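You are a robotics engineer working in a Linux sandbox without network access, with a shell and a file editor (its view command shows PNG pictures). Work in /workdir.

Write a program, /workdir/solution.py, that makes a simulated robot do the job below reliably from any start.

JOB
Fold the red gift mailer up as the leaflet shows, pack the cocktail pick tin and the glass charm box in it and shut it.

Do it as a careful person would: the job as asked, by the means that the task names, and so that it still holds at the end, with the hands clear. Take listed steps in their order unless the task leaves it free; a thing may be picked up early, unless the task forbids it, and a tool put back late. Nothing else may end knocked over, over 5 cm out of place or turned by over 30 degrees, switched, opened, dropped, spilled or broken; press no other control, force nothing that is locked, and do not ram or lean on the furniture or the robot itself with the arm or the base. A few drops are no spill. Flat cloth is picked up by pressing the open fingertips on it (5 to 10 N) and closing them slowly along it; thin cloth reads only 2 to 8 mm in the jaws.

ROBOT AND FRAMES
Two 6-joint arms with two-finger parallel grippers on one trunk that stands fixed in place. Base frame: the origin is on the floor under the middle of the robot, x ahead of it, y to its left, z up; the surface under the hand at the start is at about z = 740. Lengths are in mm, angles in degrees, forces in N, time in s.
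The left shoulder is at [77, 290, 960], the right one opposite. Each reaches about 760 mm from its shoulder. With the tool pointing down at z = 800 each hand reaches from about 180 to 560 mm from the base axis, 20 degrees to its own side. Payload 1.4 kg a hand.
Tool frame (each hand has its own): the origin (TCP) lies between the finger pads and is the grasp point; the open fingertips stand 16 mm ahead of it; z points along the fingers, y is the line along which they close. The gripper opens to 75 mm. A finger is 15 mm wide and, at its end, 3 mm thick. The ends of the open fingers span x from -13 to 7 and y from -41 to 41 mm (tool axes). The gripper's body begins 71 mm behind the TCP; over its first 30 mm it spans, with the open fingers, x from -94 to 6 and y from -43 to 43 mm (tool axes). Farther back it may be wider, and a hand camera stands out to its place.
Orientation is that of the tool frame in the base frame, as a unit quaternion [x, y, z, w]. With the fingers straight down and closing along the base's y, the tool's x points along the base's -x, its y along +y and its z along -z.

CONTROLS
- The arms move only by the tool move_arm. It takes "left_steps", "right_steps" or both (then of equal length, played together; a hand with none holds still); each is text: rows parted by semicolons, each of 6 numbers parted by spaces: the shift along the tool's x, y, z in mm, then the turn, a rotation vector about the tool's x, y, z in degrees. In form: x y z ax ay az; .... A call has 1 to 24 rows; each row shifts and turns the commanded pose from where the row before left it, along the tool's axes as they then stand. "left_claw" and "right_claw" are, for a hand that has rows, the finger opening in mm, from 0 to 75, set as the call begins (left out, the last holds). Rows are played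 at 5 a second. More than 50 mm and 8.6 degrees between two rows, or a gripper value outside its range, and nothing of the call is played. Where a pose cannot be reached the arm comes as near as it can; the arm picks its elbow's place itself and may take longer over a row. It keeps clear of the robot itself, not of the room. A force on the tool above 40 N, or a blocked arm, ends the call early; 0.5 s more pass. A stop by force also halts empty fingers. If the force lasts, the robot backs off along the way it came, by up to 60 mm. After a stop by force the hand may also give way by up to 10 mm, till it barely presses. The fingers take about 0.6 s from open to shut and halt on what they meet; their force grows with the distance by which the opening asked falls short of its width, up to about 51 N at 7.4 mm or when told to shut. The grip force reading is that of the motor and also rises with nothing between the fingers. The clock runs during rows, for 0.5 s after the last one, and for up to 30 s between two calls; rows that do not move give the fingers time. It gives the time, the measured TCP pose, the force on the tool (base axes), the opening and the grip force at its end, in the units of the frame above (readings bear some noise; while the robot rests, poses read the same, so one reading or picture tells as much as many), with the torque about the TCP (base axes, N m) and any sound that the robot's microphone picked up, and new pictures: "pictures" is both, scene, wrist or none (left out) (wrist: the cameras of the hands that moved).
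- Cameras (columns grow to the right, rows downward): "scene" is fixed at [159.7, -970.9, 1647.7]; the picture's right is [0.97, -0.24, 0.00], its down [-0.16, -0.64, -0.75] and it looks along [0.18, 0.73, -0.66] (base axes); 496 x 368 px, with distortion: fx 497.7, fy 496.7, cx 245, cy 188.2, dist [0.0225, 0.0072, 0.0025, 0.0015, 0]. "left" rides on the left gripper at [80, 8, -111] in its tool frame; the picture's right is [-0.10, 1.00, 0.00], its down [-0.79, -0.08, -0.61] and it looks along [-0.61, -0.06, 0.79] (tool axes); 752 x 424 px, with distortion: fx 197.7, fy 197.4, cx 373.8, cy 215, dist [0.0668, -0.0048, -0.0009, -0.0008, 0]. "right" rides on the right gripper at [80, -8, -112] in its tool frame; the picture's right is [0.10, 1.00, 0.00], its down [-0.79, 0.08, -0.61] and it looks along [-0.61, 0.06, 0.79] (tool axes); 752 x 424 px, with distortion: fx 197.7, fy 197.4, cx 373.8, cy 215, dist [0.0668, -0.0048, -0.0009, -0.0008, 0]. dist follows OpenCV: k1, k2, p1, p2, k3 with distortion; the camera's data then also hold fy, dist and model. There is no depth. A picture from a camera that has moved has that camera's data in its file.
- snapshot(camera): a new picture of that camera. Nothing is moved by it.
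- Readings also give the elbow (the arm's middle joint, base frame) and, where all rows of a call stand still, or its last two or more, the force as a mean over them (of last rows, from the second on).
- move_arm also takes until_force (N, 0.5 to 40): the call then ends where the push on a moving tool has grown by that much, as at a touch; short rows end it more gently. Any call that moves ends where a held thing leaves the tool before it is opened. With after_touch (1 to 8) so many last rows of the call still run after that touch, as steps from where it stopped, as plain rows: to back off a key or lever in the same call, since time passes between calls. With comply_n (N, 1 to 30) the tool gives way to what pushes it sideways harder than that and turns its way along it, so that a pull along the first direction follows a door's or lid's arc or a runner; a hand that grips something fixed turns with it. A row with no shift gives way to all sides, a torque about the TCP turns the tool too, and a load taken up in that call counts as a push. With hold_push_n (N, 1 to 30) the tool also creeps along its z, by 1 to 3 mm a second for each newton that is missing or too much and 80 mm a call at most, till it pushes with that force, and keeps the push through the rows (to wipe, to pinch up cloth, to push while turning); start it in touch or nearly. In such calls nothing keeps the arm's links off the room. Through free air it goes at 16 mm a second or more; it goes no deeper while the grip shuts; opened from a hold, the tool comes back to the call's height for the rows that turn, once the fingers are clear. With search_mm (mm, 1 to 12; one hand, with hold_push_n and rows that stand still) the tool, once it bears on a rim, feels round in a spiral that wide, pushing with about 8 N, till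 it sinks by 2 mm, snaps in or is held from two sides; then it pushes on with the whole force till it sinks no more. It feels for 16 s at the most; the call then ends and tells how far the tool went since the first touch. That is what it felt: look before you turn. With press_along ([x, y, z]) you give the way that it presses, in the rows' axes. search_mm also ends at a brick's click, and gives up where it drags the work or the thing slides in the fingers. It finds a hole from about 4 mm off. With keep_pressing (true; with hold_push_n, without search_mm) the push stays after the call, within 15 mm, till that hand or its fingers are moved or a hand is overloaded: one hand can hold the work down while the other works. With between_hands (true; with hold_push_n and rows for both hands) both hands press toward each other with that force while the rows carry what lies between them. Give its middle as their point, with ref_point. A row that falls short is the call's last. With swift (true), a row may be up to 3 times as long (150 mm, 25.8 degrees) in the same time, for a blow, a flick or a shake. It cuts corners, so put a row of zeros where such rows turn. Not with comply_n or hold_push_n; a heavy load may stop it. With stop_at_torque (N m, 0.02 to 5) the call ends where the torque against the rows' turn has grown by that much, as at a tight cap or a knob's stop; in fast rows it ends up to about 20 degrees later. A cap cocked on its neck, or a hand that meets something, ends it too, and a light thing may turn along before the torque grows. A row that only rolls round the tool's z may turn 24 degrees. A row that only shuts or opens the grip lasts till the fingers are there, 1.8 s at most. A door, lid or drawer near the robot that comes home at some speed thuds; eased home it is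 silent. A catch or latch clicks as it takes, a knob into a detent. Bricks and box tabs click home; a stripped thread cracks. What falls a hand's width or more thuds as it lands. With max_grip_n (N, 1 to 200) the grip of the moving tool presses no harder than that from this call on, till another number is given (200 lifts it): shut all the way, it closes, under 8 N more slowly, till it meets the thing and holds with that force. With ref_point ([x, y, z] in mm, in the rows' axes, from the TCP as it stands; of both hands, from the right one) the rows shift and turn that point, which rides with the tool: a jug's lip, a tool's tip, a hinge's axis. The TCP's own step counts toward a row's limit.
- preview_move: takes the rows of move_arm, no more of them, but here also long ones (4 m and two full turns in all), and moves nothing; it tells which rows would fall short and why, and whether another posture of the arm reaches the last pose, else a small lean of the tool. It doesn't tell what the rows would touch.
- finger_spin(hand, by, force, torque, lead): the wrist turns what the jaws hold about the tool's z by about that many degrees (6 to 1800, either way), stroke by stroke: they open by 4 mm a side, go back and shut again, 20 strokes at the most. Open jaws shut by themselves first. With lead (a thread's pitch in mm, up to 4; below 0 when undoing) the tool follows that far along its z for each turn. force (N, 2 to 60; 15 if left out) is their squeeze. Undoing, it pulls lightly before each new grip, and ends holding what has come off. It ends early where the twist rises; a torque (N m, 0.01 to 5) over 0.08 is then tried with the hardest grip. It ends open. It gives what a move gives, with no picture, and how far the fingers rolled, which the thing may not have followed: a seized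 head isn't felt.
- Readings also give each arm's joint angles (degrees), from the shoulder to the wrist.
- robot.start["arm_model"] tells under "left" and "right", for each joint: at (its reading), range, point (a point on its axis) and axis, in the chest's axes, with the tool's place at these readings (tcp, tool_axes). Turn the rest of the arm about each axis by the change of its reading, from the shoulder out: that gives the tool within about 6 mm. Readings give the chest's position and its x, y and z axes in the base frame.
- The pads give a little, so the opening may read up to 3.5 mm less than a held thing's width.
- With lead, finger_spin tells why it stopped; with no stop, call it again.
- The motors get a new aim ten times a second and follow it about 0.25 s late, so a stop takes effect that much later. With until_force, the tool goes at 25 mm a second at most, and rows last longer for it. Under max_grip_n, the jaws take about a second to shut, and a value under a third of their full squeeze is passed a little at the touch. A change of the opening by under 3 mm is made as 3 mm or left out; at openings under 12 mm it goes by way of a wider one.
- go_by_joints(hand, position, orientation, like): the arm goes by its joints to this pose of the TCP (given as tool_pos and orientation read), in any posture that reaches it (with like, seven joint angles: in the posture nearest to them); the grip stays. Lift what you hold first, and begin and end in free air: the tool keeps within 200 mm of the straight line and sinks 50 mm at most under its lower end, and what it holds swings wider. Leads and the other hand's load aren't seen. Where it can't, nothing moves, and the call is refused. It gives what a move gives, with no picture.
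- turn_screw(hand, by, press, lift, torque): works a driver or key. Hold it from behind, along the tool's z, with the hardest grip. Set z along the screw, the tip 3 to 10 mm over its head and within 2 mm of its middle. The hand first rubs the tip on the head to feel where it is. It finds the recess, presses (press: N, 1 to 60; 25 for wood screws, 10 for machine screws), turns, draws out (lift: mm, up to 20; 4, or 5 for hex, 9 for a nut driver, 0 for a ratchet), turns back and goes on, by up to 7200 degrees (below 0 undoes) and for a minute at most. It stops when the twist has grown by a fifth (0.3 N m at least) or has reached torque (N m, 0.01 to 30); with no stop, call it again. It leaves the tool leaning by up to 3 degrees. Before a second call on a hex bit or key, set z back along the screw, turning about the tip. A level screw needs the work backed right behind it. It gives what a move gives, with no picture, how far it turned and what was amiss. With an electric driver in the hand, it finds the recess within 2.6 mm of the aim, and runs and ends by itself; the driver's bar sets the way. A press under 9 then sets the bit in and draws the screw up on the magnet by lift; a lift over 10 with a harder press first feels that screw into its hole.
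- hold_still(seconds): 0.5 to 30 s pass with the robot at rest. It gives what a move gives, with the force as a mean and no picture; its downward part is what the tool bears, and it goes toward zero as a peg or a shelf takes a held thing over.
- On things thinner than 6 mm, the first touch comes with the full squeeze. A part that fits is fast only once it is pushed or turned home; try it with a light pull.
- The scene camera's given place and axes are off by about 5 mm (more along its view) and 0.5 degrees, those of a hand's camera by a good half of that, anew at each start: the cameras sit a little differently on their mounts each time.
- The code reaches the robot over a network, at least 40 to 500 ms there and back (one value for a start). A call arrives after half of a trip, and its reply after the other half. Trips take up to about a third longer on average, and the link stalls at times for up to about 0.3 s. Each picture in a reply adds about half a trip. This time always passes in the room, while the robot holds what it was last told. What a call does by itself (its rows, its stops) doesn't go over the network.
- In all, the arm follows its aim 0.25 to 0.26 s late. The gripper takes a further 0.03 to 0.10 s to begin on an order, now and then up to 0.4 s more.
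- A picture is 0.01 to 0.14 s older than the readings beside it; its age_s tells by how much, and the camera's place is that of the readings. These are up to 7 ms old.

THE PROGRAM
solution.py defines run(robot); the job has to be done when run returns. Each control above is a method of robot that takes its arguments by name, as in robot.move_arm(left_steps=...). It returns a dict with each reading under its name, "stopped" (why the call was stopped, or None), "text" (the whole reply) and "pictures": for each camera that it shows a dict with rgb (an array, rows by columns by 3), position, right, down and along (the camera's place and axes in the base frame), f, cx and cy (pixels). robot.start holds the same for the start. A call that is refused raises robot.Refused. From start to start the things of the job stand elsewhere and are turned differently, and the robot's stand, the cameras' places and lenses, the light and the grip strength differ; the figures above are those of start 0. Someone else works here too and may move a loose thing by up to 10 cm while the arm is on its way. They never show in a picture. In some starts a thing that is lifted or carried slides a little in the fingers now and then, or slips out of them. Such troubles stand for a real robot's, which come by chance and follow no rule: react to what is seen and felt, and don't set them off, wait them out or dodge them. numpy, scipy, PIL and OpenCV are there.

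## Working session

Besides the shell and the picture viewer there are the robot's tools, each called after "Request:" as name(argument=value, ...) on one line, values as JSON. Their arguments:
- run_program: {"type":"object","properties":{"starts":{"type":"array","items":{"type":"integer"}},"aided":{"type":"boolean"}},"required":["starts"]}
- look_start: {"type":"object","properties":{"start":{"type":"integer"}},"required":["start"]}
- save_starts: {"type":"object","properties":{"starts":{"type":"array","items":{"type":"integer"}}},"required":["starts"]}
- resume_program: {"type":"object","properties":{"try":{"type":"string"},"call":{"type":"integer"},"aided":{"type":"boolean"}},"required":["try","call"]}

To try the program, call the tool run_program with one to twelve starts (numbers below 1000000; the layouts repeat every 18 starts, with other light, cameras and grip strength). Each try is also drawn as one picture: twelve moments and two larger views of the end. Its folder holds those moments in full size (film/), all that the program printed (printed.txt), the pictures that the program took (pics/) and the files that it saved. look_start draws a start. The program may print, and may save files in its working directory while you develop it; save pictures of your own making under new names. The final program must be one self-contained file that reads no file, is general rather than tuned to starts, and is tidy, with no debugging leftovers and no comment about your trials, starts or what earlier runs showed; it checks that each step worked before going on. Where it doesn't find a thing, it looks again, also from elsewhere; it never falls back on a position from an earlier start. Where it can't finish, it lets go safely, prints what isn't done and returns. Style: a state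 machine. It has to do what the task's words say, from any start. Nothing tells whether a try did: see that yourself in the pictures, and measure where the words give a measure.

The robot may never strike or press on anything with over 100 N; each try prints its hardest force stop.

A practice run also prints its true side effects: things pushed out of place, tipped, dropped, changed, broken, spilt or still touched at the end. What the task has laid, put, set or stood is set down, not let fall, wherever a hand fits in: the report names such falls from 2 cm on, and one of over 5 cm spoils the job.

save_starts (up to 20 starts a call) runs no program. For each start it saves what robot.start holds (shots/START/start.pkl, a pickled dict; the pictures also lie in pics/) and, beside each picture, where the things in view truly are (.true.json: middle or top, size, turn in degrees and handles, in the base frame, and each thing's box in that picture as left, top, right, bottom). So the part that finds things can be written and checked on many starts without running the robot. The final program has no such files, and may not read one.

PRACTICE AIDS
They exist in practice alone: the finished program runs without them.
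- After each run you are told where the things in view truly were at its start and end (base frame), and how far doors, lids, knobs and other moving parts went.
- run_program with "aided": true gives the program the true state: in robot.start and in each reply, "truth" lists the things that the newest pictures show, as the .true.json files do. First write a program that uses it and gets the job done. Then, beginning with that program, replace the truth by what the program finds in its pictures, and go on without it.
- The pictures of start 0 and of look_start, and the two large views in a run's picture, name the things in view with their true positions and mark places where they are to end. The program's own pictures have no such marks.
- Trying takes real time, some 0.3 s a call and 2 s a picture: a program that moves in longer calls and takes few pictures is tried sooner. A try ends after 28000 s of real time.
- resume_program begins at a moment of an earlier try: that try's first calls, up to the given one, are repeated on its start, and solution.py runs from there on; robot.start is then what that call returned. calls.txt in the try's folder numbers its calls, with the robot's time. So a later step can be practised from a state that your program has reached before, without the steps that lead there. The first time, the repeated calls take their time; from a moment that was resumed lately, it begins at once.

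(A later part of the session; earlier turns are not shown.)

```bash
cd /workdir && sed -n 1,330p src/e_hands.py
```

```text
# ----------------------------------------------------------- the hand work

LID_HINGE = vec(0, 57, 64.25)


def front_point(u, angle, height):
    """A point of the front wall, which stands at angle."""
    cos, sin = cos_sin(angle)
    return vec(u, -56.5 - height * cos, THICK / 2 + height * sin)


def ear_point(side, end, wall, angle, radius, height, behind):
    """A point just behind an ear of the front (end -1) or back (end 1) wall, and the way that it folds."""
    (wall_cos, wall_sin), (cos, sin) = cos_sin(wall), cos_sin(angle)
    up, inside = vec(0, end * wall_cos, wall_sin), vec(0, -end * wall_sin, wall_cos)
    radial, onward = side * U * cos + inside * sin, inside * cos - side * U * sin
    return vec(side * 90, end * 56.5, THICK / 2) + height * up + radius * radial - behind * onward, onward


def lid_point(lid, along, u=0.0, above=0.0):
    cos, sin = cos_sin(lid)
    return LID_HINGE + vec(u, above * cos - along * sin, above * sin + along * cos)


def flap_point(lid, flap, along, u=0.0, above=0.0):
    return lid_point(lid, 109.5) + lid_point(lid + flap, along, u, above) - LID_HINGE


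class Hands(Rig):
    """The folds, one method each. They begin and end with the hands in free air."""

    def stand_by(self, shift=0.0):
        """Takes both hands out to the sides and takes pictures from there."""
        x, y = np.clip(self.mailer.place[0] - 30, 290, 370), 0.6 * self.mailer.place[1]
        self.go({side: self.fixed(x + shift / 2, y - side * (245 + shift), 150 + abs(shift),
                                  tool(90 * side, 35, 180 + side * 20)) for side in SIDES},
                claws=both(75), rest=2, grip=200, pictures="both")
        for side in SIDES:
            if norm(self.tip(side) - self.aimed(side).at) > 12:
                self.arms[side].trim = np.zeros(6)
                self.restart([side])

    def withdraw(self):
        """Lets go of the card and draws both hands out of the mailer."""
        self.relax(*SIDES)
        self.go({side: Step(self.tip(side), self.axes(side)) for side in SIDES}, grip=200, rest=3,
                claws={side: min(75, arm.opening + 20) for side, arm in self.arms.items()})
        ways = {}
        for side in SIDES:
            axes = self.axes(side)
            u, v, z = self.tip(side) - 40 * axes[:, 2]
            ways[side] = [Step((u, v, z), axes), Step((u, v, max(z, 95)), axes),
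                          Step((side * max(side * u, 200), v, max(z, 120)), axes)]
        self.go(ways, stride=20, exact=False)

    def pin(self, side, u, v, axes, force):
        """Holds the card down on the table with the fingertips; returns the waypoint that does so."""
        self.settle({side: Step((u, v, 14), axes)}, within=2)
        self.go({side: Step((u, v, 4), axes, -3 * Z)}, stride=6)
        self.go({side: Step(self.tip(side), axes, -force * Z)})
        return Step(self.tip(side), axes, -force * Z)

    def pinch(self, sides, what, grip):
        """Shuts the fingers on a sheet of card."""
        self.claw(sides, 0, grip, rows=6)
        if not all(1 < self.arms[side].opening < 8 for side in sides):
            raise Trouble(f"the fingers missed {what}")

    def swing(self, side, centre, radius, angles, axes, push, start=V, squeeze=0.0, most=9.0, finger=0.0, give=0.5):
        """Carries a fingertip round a crease, pushing the harder the more it lags. Returns the last push."""
        stretch = 0.0
        for angle in angles:
            cos, sin = cos_sin(angle)
            radial, onward = start * cos + Z * sin, Z * cos - start * sin
            self.go({side: Step(centre + (radius + stretch) * radial, axes, push * onward - squeeze * radial, finger)},
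                    stride=12)
            reached = self.tip(side, finger) - centre
            push = np.clip(push - 0.7 * (onward @ self.stiffness(side) @ onward) * (reached @ onward), -2, most)
            stretch = np.clip(give * (reached @ radial - radius), -12, 12)
        return push

    def slide(self, sides, goal, down):
        """Takes the mailer to goal with the hands that are on it; a single hand has to turn with it."""
        spots, axes = {side: self.tip(side) for side in sides}, {side: self.axes(side) for side in sides}
        start, way = self.mailer.place, goal - self.mailer.place
        count = int(max(norm(way[:2]) / 25, abs(way[2]) / 7)) + 1
        for index in range(1, count + 6):
            self.mailer.place = start + way * min(1, index / count)
            if len(sides) > 1:
                axes = {side: self.axes(side) for side in sides}
            lag = {side: (spots[side] - self.tip(side)) * (1, 1, 0) for side in sides}
            if index > count and max(map(norm, lag.values())) < 4:
                break
            self.track({side: Step(spots[side], axes[side], down * (0.4 * lag[side] / max(4, norm(lag[side])) - Z))
                        for side in sides}, gain=0.8, level=True, stride=12)
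        self.relax(*sides)

    def drag_spot(self, side, goal):
        """Where and how a hand presses on the blank. Tilting it toward the robot keeps the press from fading."""
        def in_base(spot, place):
            return vec(*place[:2], TABLE) + rotation(place[2] * Z) @ spot

        spots = [vec(side * 140, -35, 0), vec(side * 140, 10, 0), vec(side * 140, 40, 0), vec(side * 118, 85, 0)]
        spots = spots[:1 if self.mailer.angle["back"] > 12 else 4]
        places = self.mailer.place, goal
        spot = min(spots, key=lambda spot: max(abs(in_base(spot, place)[0] - 370) for place in places))
        for tilt in (14, 7, 0) if self.mailer.angle["back"] < 50 else (5,):
            axes = blade(180, tilt, 22 - tilt / 2, -side * 90)
            if min(self.arms[side].margin(in_base(spot + 28 * Z, place), axes) for place in places) > 12:
                break
        return spot, self.mailer.frame()[1].T @ axes

    def drag(self, goal):
        """Slides the blank by pressing on its flat side panels."""
        spots, axes = {}, {}
        for side in SIDES:
            spots[side], axes[side] = self.drag_spot(side, goal)
        self.go({side: [Step(spots[side] + (side * 45, -10, 70), axes[side]), Step(spots[side] + 28 * Z, axes[side])]
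                 for side in SIDES}, claws=both(0))
        self.go({side: Step(spots[side] + 5 * Z, axes[side], -2 * Z) for side in SIDES}, stride=8)
        self.go({side: Step(self.tip(side), axes[side], -9 * Z) for side in SIDES})
        self.slide(SIDES, goal, 9)
        self.go({side: [Step(self.tip(side) + rise, self.axes(side)) for rise in (0, 25 * Z, (side * 60, -10, 90))]
                 for side in SIDES})

    def tow(self, goal):
        """Slides the mailer by its front wall."""
        side = LEFT if self.mailer.place[1] > 0 else RIGHT
        self.pinch_front_wall(side, 30)
        self.slide([side], goal, 4)
        self.release_front_wall(side)

    def tour(self, side):
        """Sights the flat blank with one hand's camera from postures like those of the work."""
        for at, axes in (((side * 60, 125, 100), tool(90, 10, 270 + side * 20)),
                         ((side * 20, 145, 70), tool(90 + side * 80, 25, 270 + side * 80)),
                         ((side * 10, 105, 80), tool(90 - side * 40, 15, 270 - side * 30)),
                         ((side * 60, 85, 60), tool(90, 30, 270))):
            self.go({side: Step(at, axes)}, rest=1, pictures="wrist")
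            self.sight(side)
        self.go({side: Step((side * 230, 40, 140), tool(inward(side), 20, 270 + side * 20))})

    def flick_up_lid(self):
        """Catches the left wing's far edge on a finger pad, flicks it up, then lifts the lid from below."""
        holder, pusher, toward = blade(90, 0, 35, 0), blade(289, 10, 20, 199), heading(289)
        finger, edge = finger_toward(pusher, -toward, 60), vec(-100, 213, 0)

        def at_edge(gap, height, force=NO_FORCE):
            return Step(edge - gap * toward + height * Z, pusher, force, finger)

        self.go({RIGHT: [Step((80, 15, 90), holder), Step((-10, 15, 35), holder)],
                 LEFT: [Step((-170, 150, 110), pusher), at_edge(13, 40)]}, claws={RIGHT: 50, LEFT: 60})
        self.pin(RIGHT, -10, 15, holder, 26)
        if self.mailer.angle["back"] + self.mailer.angle["lid"] / 2 < 6:
            self.settle({LEFT: at_edge(13, 8.5)})
            self.go({LEFT: at_edge(13, 3.5, -6 * Z)}, stride=3, rest=1)
            level = self.tip(LEFT, finger)[2]
            self.go({LEFT: [at_edge(10, level, -3 * Z), at_edge(3, level, 2 * toward - 3 * Z)]
                     + [at_edge(0, level, force * toward - 3 * Z) for force in np.arange(2, 6.1, 0.7)]}, stride=1.5)
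            self.go({LEFT: at_edge(0, level, 6 * toward - Z)})
            centre = edge + toward * ((self.tip(LEFT, finger) - edge) @ toward) + vec(0, -156.5, level)
            arc = []
            for angle in range(5, 56, 5):
                cos, sin = cos_sin(angle)
                squeeze, push = np.interp(angle, (35, 60), (6, 3)), np.interp(angle, (0, 25), (1.5, 3))
                arc.append(Step(centre + 156.5 * vec(0, cos, sin), pusher,
                                push * vec(0, -sin, cos) + squeeze * vec(toward[0], -cos, -sin), finger))
            self.go({LEFT: arc}, stride=14)
            self.go({LEFT: [Step(at, pusher, finger=finger)
                            for at in (self.tip(LEFT, finger) + (0, 20, 10), (-150, 205, 125), (-112, 232, 45))]})
        self.go({LEFT: Step((-106, 228, 9), pusher, finger=finger)}, stride=20)
        centre = vec(-104, 56.5, -10)
        self.swing(LEFT, centre, 156, (8, 14, 20, 26, 32, 40, 48, 56, 64, 72, 80), pusher, 1.5,
                   squeeze=1.5, finger=finger)
        self.go({LEFT: [Step(centre + 152 * vec(0, *cos_sin(angle)), pusher, finger=finger)
                        for angle in (70, 56, 42, 28)]}, stride=12)
        self.go({LEFT: [Step(at, pusher, finger=finger) for at in ((-125, 210, 110), (-200, 150, 125))]})
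        self.lift([RIGHT], 30)
        self.go({RIGHT: Step((140, 0, 100), holder)})

    def crease_back_wall(self, depth):
        """Bends the back wall far past upright, to depth, so that it springs back to about upright."""
        holder, pusher, wall = blade(0, 0, 35, 180), tool(180, 45, -20), self.mailer.angle["back"]
        centre = vec(94, 62, -18)
        behind = centre + vec(2, 0, 0) + 156 * vec(0, *cos_sin(wall + 3))
        self.go({LEFT: Step((-198, 10, 35), holder),
                 RIGHT: [Step(at, pusher) for at in ((200, 60, 100), behind + (80, 10, 5), behind + (0, 14, -6))]},
                claws={LEFT: 50, RIGHT: 0})
        self.pin(LEFT, -198, 10, holder, 20)
        push = 0.5
        for angle in np.arange(90, wall + 9, -13)[::-1]:
            push = self.swing(RIGHT, centre, 154, [angle], pusher, push, squeeze=np.interp(angle, (50, 80), (2, 0)))
        push = self.swing(RIGHT, vec(94, 60, 0), 136, (102, 114, 125), pusher, push)
        for u, radius in ((80, 120), (65, 100), (55, 80)):
            push = self.swing(RIGHT, vec(u, 60, 2), radius, [125], pusher, 1.15 * push, squeeze=1)
        self.swing(RIGHT, vec(55, 58, 4), 76, (132, 139, depth), pusher, push, most=3)
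        cos, sin = cos_sin(depth - 2)
        self.go({RIGHT: Step(vec(55, 58, 4) + 76 * vec(0, cos, sin), pusher, 6 * vec(0, -sin, cos))}, stride=5)
        self.wait(25)
        self.go({RIGHT: [Step(at, pusher) for at in ((55, 14, 66), (70, 45, 85), (80, 85, 85), (190, 85, 130))]},
                stride=20)
        self.lift([LEFT], 60)

    def rock_back(self):
        """Pushes the standing lid back until the front of the blank rises from the table."""
        rocker, pincher = blade(90, 33, 15, 180), blade(90, 30, 15, 0)
        near = min(40, self.mailer.point("lid", 0, 220)[1] - 22)
        self.go({LEFT: [Step((-120, -30, 140), rocker), Step((-40, near, 165), rocker)],
                 RIGHT: [Step((130, -100, 120), pincher), Step((42, -125, 135), pincher)]},
                claws={LEFT: 0, RIGHT: 60})
        self.go({LEFT: [Step((-40, v, z), rocker) for v, z in ((62, 163), (100, 146), (122, 130), (143, 104))]},
                stride=7, rest=1, pictures="both")

    def raise_front_wall(self):
        """Pinches the raised front wall and stands it up while the blank sinks back onto the table."""
        rocker, pincher = self.axes(LEFT), self.axes(RIGHT)
        grasp = self.mailer.point("front", 42, -92.5) + 20 * tool(90, 30, 0)[:, 2]
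        self.go({RIGHT: Step(grasp - 55 * tool(90, 30, 0)[:, 2], pincher)})
        self.settle({RIGHT: Step(grasp, pincher)}, stride=12)
        self.claw([RIGHT], 26)
        self.go({LEFT: [Step(at, rocker) for at in ((-45, 100, 150), (-70, 45, 170), (-170, -10, 160))]}, stride=12)
        self.mailer.angle["base"] = 0
        self.claw([RIGHT], 0, grip=30, rows=6)
        for tilt, height, force in ((20, 14, 3), (8, 4, 6), (-3, 0, 9), (15, 0, 5), (32, 0, 2)):
            self.go({RIGHT: Step(front_point(42, 90 - tilt, 19) + (height - 1) * Z, blade(90, tilt, 15, 0),
                                 -force * Z)}, stride=5, twist=4)
        self.claw([RIGHT], 44)
        self.go({RIGHT: [Step(at, self.axes(RIGHT)) for at in ((55, -105, 75), (150, -90, 120))]}, stride=15)

    def crease_front_wall(self):
        """Bends the front wall far past upright, so that it springs back to about upright."""
        holder, pusher, wall = blade(90, 4, 28, 180), blade(90, 28, 27, 0), min(self.mailer.angle["front"], 85)
        finger, centre = finger_toward(pusher, -V, 44), vec(36, -56.5, 2)

        def around(angle, radius=50, force=NO_FORCE):
            return Step(centre + radius * vec(0, *cos_sin(180 - angle)), pusher, force, finger)

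        outside = around(wall - 20)
        self.go({LEFT: [Step((-110, 10, 110), holder), Step((-30, 28, 40), holder)],
                 RIGHT: Step(outside.at - 60 * pusher[:, 2], pusher, finger=finger)}, claws={LEFT: 0, RIGHT: 44})
        self.go({RIGHT: outside}, stride=10)
        pin, push = self.pin(LEFT, -30, 32, holder, 22), 2.0
        for angle in (60, 80, 100, 115, 128, 138):
            if angle > wall:
                self.go({LEFT: Step(pin.at, holder, pin.force - 0.3 * push * cos_sin(angle)[1] * V)})
                push = self.swing(RIGHT, centre, 50, [angle], pusher, push, -V, 1.5, 8, finger)
        self.go({RIGHT: around(140, force=vec(0, 5.4, -7.2))}, stride=5)
        self.wait(24)
        self.go({RIGHT: [around(angle, 52) for angle in (125, 100, 75, 62)]}, stride=10)
        self.go({RIGHT: [Step(at, pusher, finger=finger) for at in ((66, -115, 100), (160, -100, 125))]})
        self.lift([LEFT], 25)
        self.go({LEFT: [Step(at, holder) for at in ((-70, 10, 100), (-160, -10, 120))]})

    def fold_back_ear(self, side):
        """Pushes a back ear in from behind with the shut fingers, while the other hand pins the base."""
        holder, poker = blade(90, 11, 30, outward(-side)), tool(inward(side), 45, 270)

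        def ear(angle, radius=44, height=14, behind=6, wall=80):
            return ear_point(side, 1, wall, angle, radius, height, behind)

        def paddle(angle):
            return blade(90, np.interp(angle, (30, 110), (16, 21)), np.interp(angle, (30, 110), (42, 28)),
                         outward(side))

        self.go({-side: [Step((-side * 150, -4, 110), holder), Step((-side * 55, 1, 60), holder)],
                 side: [Step((side * 205, 75, 70), poker), Step(ear(-20, 52, 16)[0], poker)]}, claws=both(0))
        self.pin(-side, -side * 40, 6, holder, 22)
        self.settle({side: Step(ear(-14)[0], poker)}, within=2)
        self.go({side: [Step(at, poker, 1.5 * onward) for at, onward in map(ear, (10, 30, 48, 64))]}, stride=8)
        self.go({side: [Step((side * u, v, z), axes) for u, v, z, axes in (
            (150, 42, 18, poker), (185, 40, 25, poker), (185, 40, 25, paddle(0)), (155, 52, 16, paddle(0)),
            (137, 51, 16, paddle(0)))]}, stride=20)
        for angle in (40, 65, 90, 115, 135, 148):
            at, onward = ear(angle, 40, 16, wall=80 if angle < 100 else 74)
            self.go({side: Step(at, paddle(angle), 1.5 * onward)}, stride=8)
        self.wait(6)
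        self.go({side: [Step(ear(angle, 42, 18)[0], paddle(angle)) for angle in (125, 100, 75)]
                 + [Step((side * 150, 10, 60), paddle(75)), Step((side * 200, -10, 110), paddle(75))]}, stride=12)
        self.lift([-side], 90)

    def fold_front_ear(self, side):
        """Pinches a front ear from above and turns it in, while the other hand pins the far side panel."""
        holder, wall = blade(90, 5, 25, outward(-side)), self.mailer.angle["front"]

        def grasp(angle, height=36, turn=None):
            axes = rotation((90 - wall) * U) @ tool(0, 0, -90 - side * (90 - (angle if turn is None else turn)))
            return Step(ear_point(side, -1, wall, angle, 33, height, 0)[0], axes)

        start = max(5, self.mailer.angle["front ear", side])
        aside = Step((side * 165, -30, 105), grasp(110).axes)
        self.go({-side: [Step((-side * 200, -5, 100), holder), Step((-side * 175, -5, 40), holder)],
                 side: [aside, grasp(start, 78, max(30, start))]}, claws={-side: 40, side: 36})
        self.pin(-side, -side * 160, -5, holder, 18)
        self.settle({side: grasp(start, 64, max(30, start))}, within=2)
        self.go({side: grasp(start, turn=max(30, start))}, stride=8)
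        self.go({side: grasp(max(30, start))}, claws={side: 0}, stride=4, rest=3, grip=15)
        self.go({side: [grasp(angle) for angle in range(40, 151, 10) if angle > start]}, stride=8)
        self.wait(4)
        if self.arms[side].opening < 1:
            raise Trouble("the fingers missed the ear")
        self.go({side: [grasp(angle) for angle in np.linspace(150, 88, 7)]}, stride=8)
        self.claw([side], 24)
        self.go({side: [grasp(88, 78), aside]}, stride=12)
        self.lift([-side], 90)

    def pinch_front_wall(self, side, u=52):
        """Takes the front wall between the fingers; returns where."""
        wall = self.mailer.angle["front"]
        axes = blade(90, 90 - wall, 24, outward(side))
        self.go({side: [Step((side * 150, -55, 125), axes), Step(front_point(side * (u + 22), wall, 100), axes)]},
                claws={side: 36})
        self.settle({side: Step(front_point(side * (u + 12), wall, 72), axes)}, within=2)
        self.go({side: Step(front_point(side * u, wall, 36), axes)}, stride=9)
        self.pinch([side], "the front wall", 30)
        return self.tip(side)

    def hold_by_front_wall(self, side, grasp):
        """Stands the pinched front wall upright and presses the mailer down by it."""
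        axes = blade(90, 0, 24, outward(side))
        self.go({side: Step((grasp[0], -56.5, grasp[2]), axes, -3 * Z)}, stride=6)
        self.go({side: Step((grasp[0], -56.5, self.tip(side)[2]), axes, -16 * Z)})

    def release_front_wall(self, side):
        at, axes = self.tip(side), self.axes(side)
        self.go({side: Step(at, axes)})
        self.claw([side], 24)
        self.go({side: [Step(at + (side * 15, 0, 45), axes), Step((side * 150, -55, 125), axes)]}, stride=15)

    def push_back_wall(self, side, angles):
        """Sweeps a fingertip round the back wall's crease, at the height of a wing."""
```

```bash
cd /workdir && sed -n 331,620p src/e_hands.py
```

```text
        axes = tool(inward(side), 45, 270 + 70 * side)

        def around(u, angle):
            return Step(vec(side * u, 60, 0) + 136 * vec(0, *cos_sin(angle)), axes)

        self.go({side: [Step((side * 215, 0, 125), axes), around(195, angles[0]), around(102, angles[0])]},
                claws={side: 0})
        self.go({side: [around(102, angle) for angle in angles[1:]]}, stride=10)
        self.go({side: [around(195, angles[-1]), Step((side * 225, 0, 130), axes)]}, stride=20)

    def outer_wall_step(self, side, angle, opening, radius=None, push=1.2):
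        """The back of the inner finger against the underside of a side panel that stands at angle."""
        cos, sin = cos_sin(angle)
        axes = blade(inward(side), np.interp(angle, (30, 90), (45, 30)), np.interp(angle, (30, 80), (10, 24)), 270)
        radial, onward = vec(side * cos, 0, sin), vec(-side * sin, 0, cos)
        at = vec(side * 93.3, np.interp(angle, (0, 50), (-22, 0)), THICK / 2) - 3 * onward
        return Step(at + (radius or np.interp(angle, (15, 90), (114, 104))) * radial, axes, push * onward,
                    finger_toward(axes, -side * U, opening))

    def reach_under_side(self, side):
        """Raises the mailer's front by its wall and puts a fingertip under a side panel."""
        grasp, axes = self.pinch_front_wall(-side), blade(inward(side), 45, 10, 270)
        self.go({side: [Step((side * 215, -20, 110), blade(inward(side), 30, 10, 270)),
                        Step((side * 245, -25, 30), axes)]}, claws={side: 0})
        self.go({-side: Step(grasp + (0, 9, 38), blade(90, -4, 24, outward(-side)))}, stride=8)
        self.settle({side: Step((side * 240, -25, 10), axes)}, within=2)
        self.go({side: Step((side * 210, -25, 8), axes)}, stride=8)
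        self.go({-side: Step((grasp[0], -56.5, grasp[2]), blade(90, 0, 24, outward(-side)), -3 * Z),
                 side: Step((side * 207, -22, 16), axes)}, stride=6)
        self.hold_by_front_wall(-side, grasp)

    def crease_outer_wall(self, side):
        """Bends a side panel up so far that it springs back to a slope with room for a finger below."""
        self.go({side: [self.outer_wall_step(side, angle, 0) for angle in (15, 30, 45, 60)]}, stride=12)
        self.go({side: [self.outer_wall_step(side, angle, 0, radius, 0)
                        for angle, radius in ((45, 110), (30, 112), (17, 116), (17, 160))]
                 + [Step((side * 255, -25, 110), self.outer_wall_step(side, 30, 0).axes)]}, stride=15)
        self.release_front_wall(-side)

    def roll_inner_wall(self, side):
        """Stands the outer wall up and rolls the inner one over the ears, down into the box."""
        slope = self.mailer.angle["outer", side]
        under = max(9, slope - 10)
        self.go({side: [Step((side * 255, -25, 110), self.outer_wall_step(side, 30, 0).axes),
                        self.outer_wall_step(side, under, 0, 160, 0)]}, claws={side: 0})
        self.go({side: self.outer_wall_step(side, under, 0, 110, 0)}, stride=12)
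        for angle, opening in ((30, 0), (50, 20), (70, 44), (90, 66)):
            if angle > slope:
                self.go({side: self.outer_wall_step(side, angle, opening)}, claws={side: opening}, stride=12)
        for angle, radius, tilt, opening in ((110, 39, 30, 66), (130, 38, 28, 66), (150, 40, 25, 66),
                                             (170, 44, 22, 68), (190, 48, 19, 66), (205, 51, 15, 58),
                                             (220, 52, 10, 49), (235, 52, 5, 39), (248, 51, 0, 30)):
            cos, sin = cos_sin(angle)
            axes, onward = blade(inward(side), tilt, 24, 270), vec(-side * sin, 0, cos)
            at = vec(side * (np.interp(angle, (90, 200), (92, 87.5)) + radius * cos), 0, 66 + radius * sin) - 3 * onward
            self.track({side: Step(at, axes, 2 * (onward if angle < 180 else cos * Z),
                                   finger_toward(axes, -side * U, opening))},
                       claws={side: opening}, stride=6, rest=1)
        self.relax(side)

    def roll_curled_wall(self, side):
        """Rolls a side wall that has sprung open again: one finger stands it up, the other presses its curl down."""
        def outer_finger(at, tilt, opening, force=NO_FORCE):
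            axes = blade(inward(side), tilt, 24, 270)
            return Step(at, axes, force, finger_toward(axes, side * U, opening))

        def behind(angle, out=0.0, push=0.0):
            cos, sin = cos_sin(angle)
            onward = vec(-side * sin, 0, cos)
            return outer_finger(vec(side * (93.3 + out), 0, THICK / 2) + 50 * vec(side * cos, 0, sin) - 2 * onward,
                                np.interp(angle, (20, 50, 70, 90), (52, 50, 36, 24)), 70, push * onward)

        under = max(16, self.mailer.angle["outer", side] - 12)
        self.go({side: [Step((side * 255, -15, 120), behind(under).axes), behind(under, 70)]}, claws={side: 70})
        self.go({side: [behind(under)] + [behind(angle, 0, 1.5) for angle in range(30, 91, 15) if angle > under]},
                stride=8)
        for height, tilt, opening in ((46, 16, 54), (36, 10, 47), (27, 5, 39), (22, 0, 30)):
            self.track({side: outer_finger((side * 97, 0, height), tilt, opening, -Z)},
                       claws={side: opening}, stride=5, rest=1)
        self.relax(side)

    def seat_inner_wall(self, side):
        """Pinches a rolled wall. Rocking the hand slides the inner wall up over the base, then down into the slots."""
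        def pinch(tilt, down=0.0, u=89, height=23):
            return Step((side * u, 0, height), blade(inward(side), tilt, 24, 270), -down * Z)

        arm, clicks = self.arms[side], self.clicks
        self.go({side: pinch(3, u=85, height=21)}, claws={side: 20}, stride=3, rest=3, grip=200)
        self.go({side: pinch(5, -1)}, claws={side: 0}, stride=3, rest=3)
        for tilt in (9, 14):
            if arm.opening > 16:
                self.go({side: pinch(tilt, -3)}, twist=3, rest=2)
        for tilt, down in ((0, 0), (-6, 10), (-8, 16)):
            if self.clicks < clicks + 2 and arm.opening < 18:
                self.go({side: pinch(tilt, down)}, twist=3, rest=3)
        self.go({side: Step(self.tip(side), self.axes(side))})
        self.claw([side], 34 if arm.opening < 14 else 60)
        self.go({side: [Step(at, pinch(0).axes) for at in ((side * 90, -20, 80), (side * 170, -30, 115))]}, stride=12)

    def press_rim(self, side):
        """Presses a rolled side wall down until its tabs click into the base."""
        axes, clicks = blade(90, 12, 5, outward(side)), self.clicks
        self.go({side: Step((side * 95, -8, 98), axes)}, claws={side: 0})
        self.settle({side: Step((side * 87, -8, 76), axes)})
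        self.go({side: Step((side * 87, -8, 66), axes, -3 * Z)}, stride=5)
        for force in (8, 14, 22):
            if self.clicks > clicks + 1 or self.tip(side)[2] < 60:
                break
            self.go({side: Step(self.tip(side), axes, -force * Z)}, rest=2)
        self.lift([side], 40)
        self.go({side: Step((side * 190, -20, 125), axes)})

    def grasp_of(self, item):
        """The nearer hand, and its lean and heading that suit the arm best for taking an item across its width."""
        side, tip = LEFT if item.place[1] > 0 else RIGHT, vec(*item.place[:2], TABLE + item.floor)

        def comfort(option):
            margins = [self.arms[side].margin(tip + height * Z, blade(0, 0, *option)) for height in (5, 75)]
            return min(*margins, 25) - abs(option[0]) / 2 + 5 * heading(option[1]) @ heading(-side * 110)

        return side, *max(itertools.product((0, 15, -15, 28, -28), item.place[2] + vec(0, 180)), key=comfort)

    def pick(self, item):
        """Takes an item after a close look at it. Returns the hand, its lean and its height over the item's foot."""
        def over(height):
            return self.fixed(*item.place[:2], item.floor + height, blade(0, 0, lean, camera))

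        for _ in range(4):
            side, lean, camera = self.grasp_of(item)
            believed = item.place.copy()
            self.go({side: over(85)}, claws={side: 75}, rest=2, grip=200, pictures="wrist")
            if not find_item(item, [self.views()[side]], 130):
                raise Trouble(f"the {item.name} is not where it was")
            DEV.item(self, item)  #D
            if norm((item.place - believed)[:2]) < 20:
                break
        camera += (item.place[2] - camera + 90) % 180 - 90
        self.settle({side: over(34)})
        self.settle({side: over(6)}, stride=10)
        self.claw([side], 0, grip=12, rows=7)
        height = self.tip(side)[2] - item.floor
        if height > 13 or not self.holds(side, item):
            raise Trouble(f"the fingers missed the {item.name}")
        return side, lean, height

    def holds(self, side, item):
        return abs(self.arms[side].opening - item.size[1] + 1) < 5

    def carry(self, side, item, way, **options):
        self.go({side: way}, retries=0, **options)
        if not self.holds(side, item):
            raise Trouble(f"the {item.name} slipped out of the fingers")

    def set_down(self, side, item, at, axes):
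        """Lowers a held item until it rests and opens the fingers."""
        self.settle({side: Step(at + 12 * Z, axes)}, stride=15, retries=0)
        self.carry(side, item, Step(at, axes, -2 * Z), stride=4, rest=2)
        self.go({side: Step(self.tip(side), axes)})
        self.claw([side], min(75, item.size[1] + 10))

    def park(self, item):
        """Moves an item out of the way, close over the table."""
        side, lean, height = self.pick(item)
        outline, y = np.vstack(self.mailer.outlines(Z)), -side * 350
        while np.linalg.norm(outline[:, :2] - (400, y), axis=1).min() < 75:
            y -= side * 20
        spot = self.fixed(400, y, height, blade(0, 0, lean, -side * 90))
        self.carry(side, item, [Step(self.tip(side) + 14 * Z, self.axes(side)), Step(spot.at + 14 * Z, spot.axes)],
                   stride=20)
        item.place, item.floor = vec(400, y, 90), 0.0
        self.set_down(side, item, spot.at, spot.axes)
        self.lift([side], 80)

    def stow(self, item, v, floor):
        """Lays an item in the box; the hand tilts a little to keep clear of the lid."""
        side, lean, height = self.pick(item)
        axes = blade(90, 12, lean, outward(side))
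        self.carry(side, item, [Step(self.tip(side) * (1, 1, 0) + 94 * Z, self.axes(side)),
                                Step((side * 170, -10, 94), axes)], stride=25)
        self.carry(side, item, [Step((0, v - 16, 94), axes), Step((0, v - 8, 60), axes)], stride=25)
        origin, frame = self.mailer.frame()
        item.place, item.floor = np.r_[(origin + v * frame[:, 1])[:2], self.mailer.place[2]], floor
        self.set_down(side, item, vec(0, v, floor + height + item.size[1] / 10), axes)
        self.go({side: [Step((0, v - 16, 100), axes), Step((side * 170, -20, 125), axes)]}, stride=20)

    def crack_flap(self):
        """Pinches the upright tuck flap and works its crease."""
        lid = self.mailer.angle["back"] + self.mailer.angle["lid"] - 90

        def grasp(flap, along=26, force=NO_FORCE):
            return Step(flap_point(lid, flap, along, along + 14), blade(90, lid + flap, 45, 0), force)

        aside = Step((180, 20, 210), grasp(5).axes)
        self.go({RIGHT: [aside, Step(grasp(0, 75).at, aside.axes)]}, claws={RIGHT: 44})
        self.settle({RIGHT: grasp(0)}, within=2, stride=15)
        self.pinch([RIGHT], "the flap", 25)
        self.go({RIGHT: [grasp(flap, force=vec(0, 1.2 * (flap > 15), -5)) for flap in np.linspace(10, 52, 5)]
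                 + [grasp(flap, force=-5 * Z) for flap in np.linspace(42, 2, 4)] + [grasp(2)]}, stride=8)
        self.claw([RIGHT], 44)
        self.go({RIGHT: [Step(grasp(7, 70).at, grasp(2).axes), aside]}, stride=20)

    def tuck_wings(self):
        """Folds both wings in, lowers the lid by them till they enter the box, and pushes it on by the flap."""
        start = self.mailer.angle["back"] + self.mailer.angle["lid"] - 90

        def grasp(side, wing, lid, back=0.0, out=0.0, force=NO_FORCE):
            turn = rotation(lid * U) @ rotation(-side * wing * Z)
            axes = turn @ blade(0, 0, 36 - lid / 8, outward(side))
            at = lid_point(lid, 70, side * 82.3) + 38 * side * turn[:, 0] - back * axes[:, 2]
            return Step(at + out * vec(side, 0, 1 / 3), axes, force)

        bent = {side: self.mailer.angle["wing", side] for side in SIDES}
        self.go({side: [Step((side * 230, -10, 180), grasp(side, bent[side], start).axes),
                        grasp(side, bent[side], start, 50)] for side in SIDES}, claws=both(36))
        self.go({side: grasp(side, bent[side], start) for side in SIDES}, stride=10)
        self.pinch(SIDES, "a wing", 25)
        self.go({side: [grasp(side, wing, start, force=-3 * Z) for wing in np.linspace(bent[side], 89, 10)[1:]]
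                 + [grasp(side, 89, lid, force=-5 * Z) for lid in np.linspace(start, 44, 10)[1:]]
                 for side in SIDES}, stride=8)
        pusher, top = blade(90, 15, 22, 0), flap_point(44, 3, 24, 12, 2)
        self.go({RIGHT: grasp(RIGHT, 89, 44)})
        self.claw([RIGHT], 20)
        self.go({RIGHT: [grasp(RIGHT, 89, 44, 28), grasp(RIGHT, 89, 44, 28, 30),
                         Step((150, -20, 110), blade(90, 55, 10, -20)), Step((140, -30, 190), blade(90, 20, 20, 0)),
                         Step(top + (50, 0, 40), pusher)]}, stride=25)
        self.go({RIGHT: [Step(top + 25 * Z, pusher), Step(top + 2 * Z, pusher)]}, claws={RIGHT: 0}, stride=12)
        self.go({LEFT: grasp(LEFT, 89, 44)})
        self.claw([LEFT], 20)
        self.go({LEFT: [grasp(LEFT, 89, 44, 26), grasp(LEFT, 89, 44, 26, 30),
                        Step((-150, -15, 110), blade(90, 55, 10, 200)), Step((-190, 20, 135), blade(90, -8, 30, 180))]},
                stride=25)
        self.go({RIGHT: [Step(flap_point(lid, 14, 24, 12, 3), pusher, -1.5 * Z) for lid in range(46, 77, 6)]}, stride=8)
        self.go({RIGHT: [Step(flap_point(lid, 12, 26, 12, 3), pusher) for lid in (66, 56, 46)]
                 + [Step((40, -105, 180), pusher), Step((170, -70, 175), pusher)]}, stride=12)

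    def tuck_flap(self):
        """With one hand as a stop behind the box, curls the flap under and steers it in behind the front wall."""
        lid, bent = self.mailer.angle["back"] + self.mailer.angle["lid"] - 90, self.mailer.angle["flap"]
        stop, upright = Step((5, 63, 51), blade(90, -20, 48, 180)), blade(90, -7, 48, 180)

        def backstop(force):
            return Step(stop.at, stop.axes, -force[1] * V)

        def at_edge(flap, ahead=0.0, force=NO_FORCE, tilt=None):
            now = np.interp(flap, (bent, max(80, bent + 25)), (lid, 50))
            shape = flap if tilt is None else tilt
            axes = blade(90, np.interp(shape, (35, 96), (-2, 14)), np.interp(shape, (35, 96), (42, 36)), 0)
            return Step(flap_point(now, flap, 54, -8) + (0, ahead - 8, -16), axes, force)

        first = at_edge(bent, -14)
        self.go({LEFT: [Step((-160, 85, 125), upright), Step((-40, 82, 90), upright), Step(stop.at + 10 * V, stop.axes)],
                 RIGHT: [Step(first.at + (130, 0, 30), first.axes), first]}, claws=both(0), stride=20)
        self.go({LEFT: stop, RIGHT: at_edge(bent)}, stride=4, rest=1)
        for flap, strength in ((32, 3), (46, 5), (60, 5), (76, 4), (94, 3.5)):
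            if flap > bent + 5:
                force = strength * unit(LID_HINGE - flap_point(lid, flap, 54))
                self.track({LEFT: backstop(force), RIGHT: at_edge(flap, max(0, flap - 35) / 10, force)}, 3, stride=5)
        self.relax(*SIDES)
        self.go({LEFT: stop, RIGHT: [at_edge(80), at_edge(60, tilt=70), at_edge(45, -15, tilt=70)]}, stride=10)
        pad = blade(90, 27, 30, 0)
        finger = finger_toward(pad, -V, 56)
        self.go({RIGHT: [Step((0, -112, 150), self.axes(RIGHT)), Step((5, -95, 175), pad)]}, stride=20)
        self.go({RIGHT: [Step(at, pad, finger=finger) for at in ((5, -70, 172), flap_point(45, 48, 30, 4, 10))]},
                claws={RIGHT: 58}, stride=15)
        for lid, flap, strength in ((45, 62, 2), (45, 80, 3.5), (45, 97, 4.5), (46, 112, 4.5), (49, 120, 4.5),
                                    (54, 120, 4.5), (59, 118, 4.5), (64, 115, 4.5), (69, 110, 4.5)):
            at = flap_point(lid, flap, 30, 0, 1.5)
            force = strength * unit(LID_HINGE - at) - 2.5 * (lid > 55) * Z
            self.track({LEFT: backstop(0.8 * force), RIGHT: Step(at, pad, force, finger)}, stride=5)
        self.relax(*SIDES)
        rear = finger_toward(pad, V, 74)
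        self.go({LEFT: stop, RIGHT: Step(self.tip(RIGHT, -finger), pad, -2 * Z, rear)}, claws={RIGHT: 75},
                stride=6, rest=2)
        self.go({LEFT: [Step((0, 78, 80), stop.axes), Step((-170, 60, 135), upright)]}, stride=20)
        self.push_lid_home(74)

    def push_lid_home(self, first):
        """Lowers the lid with the rear fingertip of the open right hand and presses it shut."""
        axes = blade(90, 10, 25, 0)
        rear = finger_toward(axes, V, 74)
        self.go({RIGHT: [Step(lid_point(lid, 74, 4, 3), axes, -5 * Z, rear) for lid in np.linspace(first, 89, 3)]},
                stride=6, rest=1)
        if 62 < self.tip(RIGHT, rear)[2] < 74:
            for force in (10, 18):
                self.go({RIGHT: Step(self.tip(RIGHT), axes, -force * Z)}, rest=2)
        self.lift([RIGHT], 70)
```

```bash
cd /workdir && cat src/f_job.py; cat src/z_dev.py; cat build.py
```

```text
# ------------------------------------------------------- the state machine

def side_wall(side, outer, rim, inner):
    return {("outer", side): outer, ("rim", side): rim, ("inner", side): inner}


class Job:
    """Each state tests whether its step is done. If so it returns the next state; if not it acts and looks."""

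    def __init__(self, robot):
        self.mailer = Mailer()
        self.angle = self.mailer.angle
        self.hands = Hands(robot, self.mailer)
        self.items = [Item("cocktail pick tin", "green", (115, 42, 18)), Item("glass charm box", "blue", (85, 52, 20))]
        self.packed, self.locked = [], []
        self.tries = collections.Counter()
        self.outcomes = [{}]

    def run(self):
        state = self.find_blank
        state = DEV.begin(self, state)  #D
        try:
            while state:
                DEV.enter(self, state)  #D
                try:
                    state = state()
                except Trouble as trouble:
                    print(f"{state.__name__}: {trouble}")
                    self.recover()
        except Failure as failure:
            print(f"Not done: {failure} (state {state.__name__}; the steps after it are not done either).")
            self.clear_hands()
        else:
            print("The mailer is folded, packed and shut.")

    def attempt(self, what, most, *outcomes):
        """Counts a try, and notes the sets of angles that it may leave, the likeliest first."""
        self.tries[what] += 1
        if self.tries[what] > most:
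            raise Failure(f"could not {what}")
        self.outcomes = [*outcomes, {}]

    def clear_hands(self):
        for _ in range(3):
            try:
                return self.hands.withdraw()
            except Trouble as trouble:
                print(f"withdrawing: {trouble}")

    def recover(self):
        outcomes = self.outcomes[:-1]
        while True:
            self.attempt("get on after repeated troubles", 12)
            self.outcomes += outcomes
            self.clear_hands()
            try:
                return self.look()
            except Trouble as trouble:
                print(f"looking: {trouble}")

    # ---- seeing

    def look(self):
        """Finds the mailer's place and folds anew, from other places if need be, and the loose items."""
        self.angle["base"] = 0.0
        for shift in (0, 50, -40):
            self.hands.stand_by(shift)
            views = list(self.hands.views().values())
            DEV.before(self)  #D
            seen = find_mailer(self.mailer, views, self.outcomes) > 0.6
            seen = DEV.after(self, seen)  #D
            if seen:
                break
        else:
            raise Failure("the mailer is not to be seen")
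        self.outcomes = [{}]
        for item in self.items:
            if item not in self.packed:
                item.seen = find_item(item, views, 130) or find_item(item, views, 600)

    def glance(self, creases=()):
        """Corrects the belief by the pictures of the last move, with the hands still at work."""
        DEV.before(self)  #D
        refine(self.mailer, list(self.hands.views((3, 1.5)).values()), creases, (10, 6, 4, 3), 5)
        DEV.after(self, True)  #D

    def locate(self, item):
        """Makes sure that an item is in view, looking from other places if it is not."""
        for shift in (60, -50, 120):
            if not item.seen:
                self.hands.stand_by(shift)
                item.floor = 0.0
                item.seen = find_item(item, list(self.hands.views().values()), 600)
        if not item.seen:
            raise Failure(f"the {item.name} is not to be seen")

    # ---- making room

    def move_aside(self, item):
        self.attempt(f"move the {item.name} aside", 6)
        self.hands.park(item)
        self.look()

    def make_ready(self, x, slack):
        """Clears the work place and brings the mailer to it, square and x from the robot. Tells if it acted."""
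        for item in self.items:
            if item not in self.packed and item.seen and abs(item.top()[:, 1]).min() < 270:
                self.move_aside(item)
                return True
        goal = vec(x, 0, -90)
        if (abs(self.mailer.place - goal) < slack).all():
            return False
        self.attempt("bring the mailer to its place", 14)
        if max(self.angle["outer", side] for side in SIDES) > 10:
            self.hands.tow(goal)
        else:
            self.hands.drag(goal)
        self.look()
        return True

    # ---- the states, in the leaflet's order

    def find_blank(self):
        """Finds the blank in the scene picture and takes it as the mark for all three cameras."""
        self.attempt("find the blank", 4)
        if self.tries["find the blank"] > 1:
            self.hands.stand_by(40 * self.tries["find the blank"])
        views = self.hands.views()
        search(self.mailer, list(views.values()), "red", 300, range(-180, 180, 8), 6, 300)
        scene = views["scene"]
        scene.doubt = np.repeat((6, 0.5), 3)
        if refine(self.mailer, [scene], reaches=(10, 6, 4, 3), place_doubt=50)[0] < 0.7:
            return self.find_blank
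        self.hands.scene = scene.axes, scene.eye
        self.hands.sight_both()
        self.hands.stand_by()
        if self.hands.blank_unmoved():
            self.hands.sight_both()
        self.hands.calibrate()
        self.look()
        for item in self.items:
            self.locate(item)
        return self.calibrate

    def calibrate(self):
        if self.make_ready(278, (10, 20, 5)):
            return self.calibrate
        self.attempt("calibrate the arms", 3)
        earlier = list(self.hands.sightings)
        for side in SIDES:
            self.hands.tour(side)
        self.hands.stand_by()
        if not self.hands.blank_unmoved():
            self.hands.sightings = earlier
            self.look()
            return self.calibrate
        self.hands.sight_both()
        self.hands.calibrate()
        self.look()
        return self.lift_back_wall

    def lift_back_wall(self):
        if self.angle["back"] > 15:
            return self.crease_back_wall
        if not self.make_ready(278, (14, 25, 6)):
            self.attempt("lift the back wall", 6, {"back": 30})
            self.hands.flick_up_lid()
            self.look()
        return self.lift_back_wall

    def crease_back_wall(self):
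        tries = self.tries["stand the back wall up"]
        if self.angle["back"] > (86, 86, 83, 75)[tries]:
            return self.lift_front_wall
        if not self.make_ready(350, (14, 25, 6)):
            self.attempt("stand the back wall up", 3, {"back": 85}, {"back": 60})
            self.hands.crease_back_wall(147 + 3 * tries)
            self.look()
        return self.crease_back_wall

    def lift_front_wall(self):
        if self.angle["front"] > 28:
            return self.crease_front_wall
        if not self.make_ready(392, (16, 25, 6)):
            self.attempt("lift the front wall", 4, {"front": 45, "back": 68}, {"back": 68})
            self.hands.rock_back()
            self.angle.update(base=25, back=70)
            self.glance(["base", "back"])
            self.hands.raise_front_wall()
            self.look()
        return self.lift_front_wall

    def crease_front_wall(self):
        if self.angle["front"] > 75:
            return self.fold_ears
        if not self.make_ready(395, (25, 35, 9)):
            self.attempt("stand the front wall up", 3, {"front": 85})
            self.hands.crease_front_wall()
            self.look()
        return self.crease_front_wall

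    def fold_ears(self):
        flat = [(ear, side) for ear in ("back ear", "front ear") for side in (RIGHT, LEFT)
                if self.angle[ear, side] < 60]
        if not flat:
            return self.lift_outer_walls
        if not self.make_ready(395, (25, 35, 9)):
            ear, side = flat[0]
            self.attempt(f"fold the {NAME[side]} {ear} in", 3, {flat[0]: 88})
            if ear == "back ear":
                self.hands.fold_back_ear(side)
            else:
                self.hands.fold_front_ear(side)
            self.look()
        return self.fold_ears

    def lift_outer_walls(self):
        flat = [side for side in (RIGHT, LEFT) if self.angle["outer", side] < 13]
        if not flat:
            return self.lock_side_walls
        if not self.make_ready(400, (28, 40, 10)):
            side = flat[0]
            self.attempt(f"lift the {NAME[side]} outer wall", 4, {("outer", side): 22})
            self.hands.reach_under_side(side)
            self.hands.crease_outer_wall(side)
            self.look()
        return self.lift_outer_walls

    def lock_side_walls(self):
        loose = [side for side in (RIGHT, LEFT) if side not in self.locked]
        if not loose:
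            return self.pack
        side = loose[0]
        if self.angle["outer", side] < 13:
            return self.lift_outer_walls
        if self.make_ready(400, (28, 40, 10)):
            return self.lock_side_walls
        outcomes = ({**side_wall(side, 90, 80, 99), "back": 87, "front": 90},
                    side_wall(side, 50, 38, 66), side_wall(side, 45, 5, 5))
        clicks = self.hands.clicks
        if self.angle["outer", side] < 78:
            self.attempt(f"roll the {NAME[side]} inner wall in", 4, *outcomes)
            self.hands.hold_by_front_wall(-side, self.hands.pinch_front_wall(-side))
            self.hands.push_back_wall(side, (108, 86, 104) if self.locked else (56, 70, 82, 93, 78))
            self.hands.take_pictures()
            self.angle.update(back=86, front=90)
            self.glance(["back"])
            if self.angle["rim", side] + self.angle["inner", side] > 50:
                self.hands.roll_curled_wall(side)
            else:
                self.hands.roll_inner_wall(side)
            self.hands.seat_inner_wall(side)
            self.hands.release_front_wall(-side)
        else:
            self.attempt(f"lock the {NAME[side]} inner wall", 3, *outcomes)
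            self.hands.press_rim(side)
        self.look()
        if self.hands.clicks > clicks and self.angle["outer", side] > 78:
            self.locked.append(side)
        return self.lock_side_walls

    def pack(self):
        loose = [item for item in self.items if item not in self.packed]
        if not loose:
            return self.tuck_wings
        item = loose[0]
        self.locate(item)
        origin, frame = self.mailer.frame()
        if (abs((item.top() - origin) @ frame)[:, :2] < (92, 62)).all():
            self.packed.append(item)
        elif self.hands.grasp_of(item)[1] and not self.tries[f"move the {item.name} aside"] > 3:
            self.move_aside(item)
        elif not self.make_ready(400, (28, 40, 10)):
            self.attempt(f"pack the {item.name}", 5)
            self.hands.stow(item, 12 - 4 * len(self.packed), THICK + sum(other.size[2] for other in self.packed))
            self.look()
        return self.pack

    def wings_tucked(self):
        return self.angle["lid"] > 24 and min(self.angle["wing", side] for side in SIDES) > 70

    def tuck_wings(self):
        if self.wings_tucked():
            return self.shut_lid
        if self.make_ready(400, (28, 40, 10)):
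            return self.tuck_wings
        if self.angle["flap"] < 7:
            self.attempt("bend the tuck flap", 3, {"flap": 14})
            self.hands.crack_flap()
        else:
            self.attempt("tuck the wings in", 4, {"lid": 49, "flap": 20, ("wing", LEFT): 88, ("wing", RIGHT): 88},
                         {"lid": 10, ("wing", LEFT): 43, ("wing", RIGHT): 43})
            self.hands.tuck_wings()
        self.look()
        return self.tuck_wings

    def shut_lid(self):
        if self.angle["lid"] > 85:
            return None
        if not self.wings_tucked():
            return self.tuck_wings
        self.attempt("shut the lid", 5, {"lid": 91, "flap": 88}, {"lid": 69, "flap": 42}, {"lid": 48, "flap": 55},
                     {"lid": 74, "flap": 102})
        self.hands.tuck_flap()
        self.look()
        return self.shut_lid


def run(robot):
    Job(robot).run()
import pickle, sys, os, time, traceback
np.set_printoptions(precision=1, suppress=True, linewidth=250)
TN={'front':'front wall','back':'back wall','lid':'lid','flap':'tuck flap'}
for _s in SIDES:
    for _a,_b in (('front ear','front ear'),('back ear','back ear'),('outer','outer wall'),('rim','wall top'),('inner','inner wall'),('wing','lid wing')): TN[_a,_s]=NAME[_s]+' '+_b
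SH={k:({'front':'fw','back':'bw','lid':'l','flap':'tf'}[k] if isinstance(k,str) else NAME[k[1]][0]+{'front ear':'fe','back ear':'be','outer':'ow','rim':'wt','inner':'iw','wing':'lw'}[k[0]]) for k in TN}
class DEV:
    n=0; T={}; shown={}; out=None; RESUME={}; STOP=None; OVERRIDE=False; KEEP=True; job=None
    @staticmethod
    def log(*a):
        if DEV.out is None: DEV.out=open('out.txt','w')
        print(*a,file=DEV.out,flush=True)
    @staticmethod
    def take(r):
        for t in r.get('truth',[]): DEV.T[t['name'].replace('red gift mailer ','')]=dict(t,n=DEV.n)
    @staticmethod
    def tang(fresh=True): return {k:DEV.T[n]['now'] for k,n in TN.items() if n in DEV.T and (DEV.T[n]['n']==DEV.n or not fresh)}
    @staticmethod
    def tplace():
        m=DEV.T.get('red gift mailer'); return None if m is None or m['n']!=DEV.n else vec(*m['centre'][:2],m['yaw'])
    @staticmethod
    def called(rig,control,args):
        DEV.n+=1; DEV.take(rig.reply); f=sys._getframe(2); w=[]
        while f and f.f_code.co_name!='run':
            if f.f_code.co_name not in ('go','call','settle','track','<dictcomp>'): w.append(f'{f.f_code.co_name}:{f.f_lineno}')
            f=f.f_back
        o=f"{DEV.n} {'<'.join(w[:2] if w[0].split(':')[0] in ('claw','lift','swing','pin','wait','slide','carry') else w[:1])}"; org,fr=rig.mailer.frame()
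        for s,a in rig.arms.items():
            if a.name+'_steps' in args or control!='move_arm':
                t=rig.tip(s); o+=' %s(%.0f %.0f %.0f)e(%.0f %.0f %.0f)o%.0f'%(a.name[0].upper(),*t,*(t-fr.T@(a.aim[0]-org)),a.opening)
        for k,v in DEV.tang().items():
            if abs(v-DEV.shown.get(k,0))>=2.5: o+=' %s=%.0f'%(SH[k],v); DEV.shown[k]=v
        p=DEV.tplace()
        if p is not None:
            m=DEV.T['red gift mailer']; o+=' M(%.0f %.0f y%.0f%s)'%(*(fr.T@vec(*(p-rig.mailer.place)[:2],0))[:2],p[2]-rig.mailer.place[2],' t%d'%m['tilt'] if m['tilt'] else '')
        ex=[l for l in rig.reply['text'].split('\n') if l and not l.startswith(('clock','left_','right_','chest','left joints allow','right joints allow'))]
        DEV.log(o.replace('-0 ','0 ').replace('-0)','0)'),*(['>>',ex] if ex else []))
    @staticmethod
    def state(job):
        h=job.hands
        return dict(mailer=vars(job.mailer),items=[vars(i) for i in job.items],packed=[job.items.index(i) for i in job.packed],
            job={k:v for k,v in vars(job).items() if k not in ('mailer','angle','hands','items','packed')},
            hands={k:v for k,v in vars(h).items() if k not in ('robot','mailer','reply','arms')},arms={s:vars(a) for s,a in h.arms.items()},n=DEV.n,T=DEV.T,clock=h.reply['clock'])
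    @staticmethod
    def restore(job,d):
        job.mailer.place=d['mailer']['place']; job.angle.update(d['mailer']['angle'])
        for i,v in zip(job.items,d['items']): vars(i).update(v)
        job.packed=[job.items[i] for i in d['packed']]; vars(job).update(d['job']); job.outcomes=d['job'].get('outcomes',[{}]); vars(job.hands).update(d['hands'])
        for s,a in job.hands.arms.items(): vars(a).update(d['arms'][s])
        DEV.n=d['n']; DEV.T=d['T']
    @staticmethod
    def begin(job,state):
        DEV.job=job; DEV.t0=time.time(); DEV.take(job.hands.reply)
        if DEV.RESUME:
            d=pickle.load(open(DEV.RESUME['file'],'rb')); DEV.restore(job,d); DEV.log('resumed',DEV.RESUME,d['clock'],job.hands.reply['clock']); job.tries.clear()
            return getattr(job,DEV.RESUME.get('state') or d['state'])
        return state
    @staticmethod
    def enter(job,state):
        pickle.dump(dict(DEV.state(job),state=state.__name__),open(f'st_{DEV.n}.pkl','wb'))
        DEV.log(f'=== {DEV.n} {state.__name__} t={job.hands.reply["clock"]:.0f} real={time.time()-DEV.t0:.0f}',job.mailer.place,' '.join('%s=%.0f'%(SH[k],v) for k,v in DEV.tang(False).items() if abs(v)>2))
        if state.__name__==DEV.STOP: raise Failure('dev stop')
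    @staticmethod
    def sighted(rig,side,view,share):
        a=rig.arms[side]; ax,eye=a.camera(a.mount(rig.reply['pictures'][a.name]),a.joints,a.calibration)
        DEV.log('  sight',a.name,'%.2f'%share,view.eye-eye,rotvec(view.axes@ax.T))
    @staticmethod
    def item(rig,item):
        t=DEV.T.get(item.name)
        if t and t['n']==DEV.n: DEV.log('  item',item.name,item.place,'err',item.place[:2]-t['centre'][:2],'%.0f'%((item.place[2]-t['yaw']+90)%180-90))
    @staticmethod
    def before(job):
        if DEV.KEEP: pickle.dump(dict(DEV.state(job),reply=job.hands.reply,kind=sys._getframe(1).f_code.co_name,creases=sys._getframe(1).f_locals.get('creases')),open(f'look_{DEV.n}.pkl','wb'))
    @staticmethod
    def after(job,seen):
        p=DEV.tplace(); ta=DEV.tang(); m=job.mailer
        if p is None: DEV.log('  LOOK',seen,m.place,' '.join('%s=%.0f'%(SH[k],v) for k,v in m.angle.items() if k in SH and abs(v)>2)); return seen
        e=m.place-p; bad={k:v for k,v in ta.items() if abs(m.angle[k]-v)>4}
        DEV.log('  LOOK',seen,'est',' '.join('%s=%.0f'%(SH[k],m.angle[k]) for k in ('front','back','lid','flap') if abs(m.angle[k])>2),'err',e,' '.join('%s=%.0f/%.0f'%(SH[k],m.angle[k],v) for k,v in bad.items()),'base %.0f/%d'%(m.angle['base'],DEV.T['red gift mailer']['tilt']) if m.angle['base'] else '')
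        if DEV.OVERRIDE:
            for k,v in bad.items():
                if abs(m.angle[k]-v)>6: m.angle[k]=v
            return True
        return seen
_run=run
def run(robot):
    try: _run(robot)
    except Exception: DEV.log(traceback.format_exc()); print(traceback.format_exc())
"""build.py [final | key=value ...]"""
import sys,glob
final='final' in sys.argv; out=''
for f in sorted(glob.glob('/workdir/src/[a-f]_*.py')): out+=open(f).read().rstrip('\n')+'\n\n\n'
if final: out='\n'.join(l for l in out.split('\n') if not l.endswith('#D')).rstrip('\n')+'\n'
else:
    out+=open('/workdir/src/z_dev.py').read(); a=dict(x.split('=',1) for x in sys.argv[1:])
    if 'from' in a:
        r,n=a.pop('from').split(':'); out+=f"DEV.RESUME=dict(file={(glob.glob(f'/workdir/runs/{r}/st_{n}.pkl')+glob.glob(f'/workdir/runs/{r}/look_{n}.pkl'))[0]!r},state={a.pop('state',None)!r})\n"
    if 'stop' in a: out+=f"DEV.STOP={a.pop('stop')!r}\n"
    if 'extra' in a: out+=open(a.pop('extra')).read()
    for k,v in a.items(): out+=f'DEV.{k.upper()}={v}\n'
open('/workdir/solution.py','w').write(out); compile(out,'solution','exec'); print(out.count('\n'),'lines')
```

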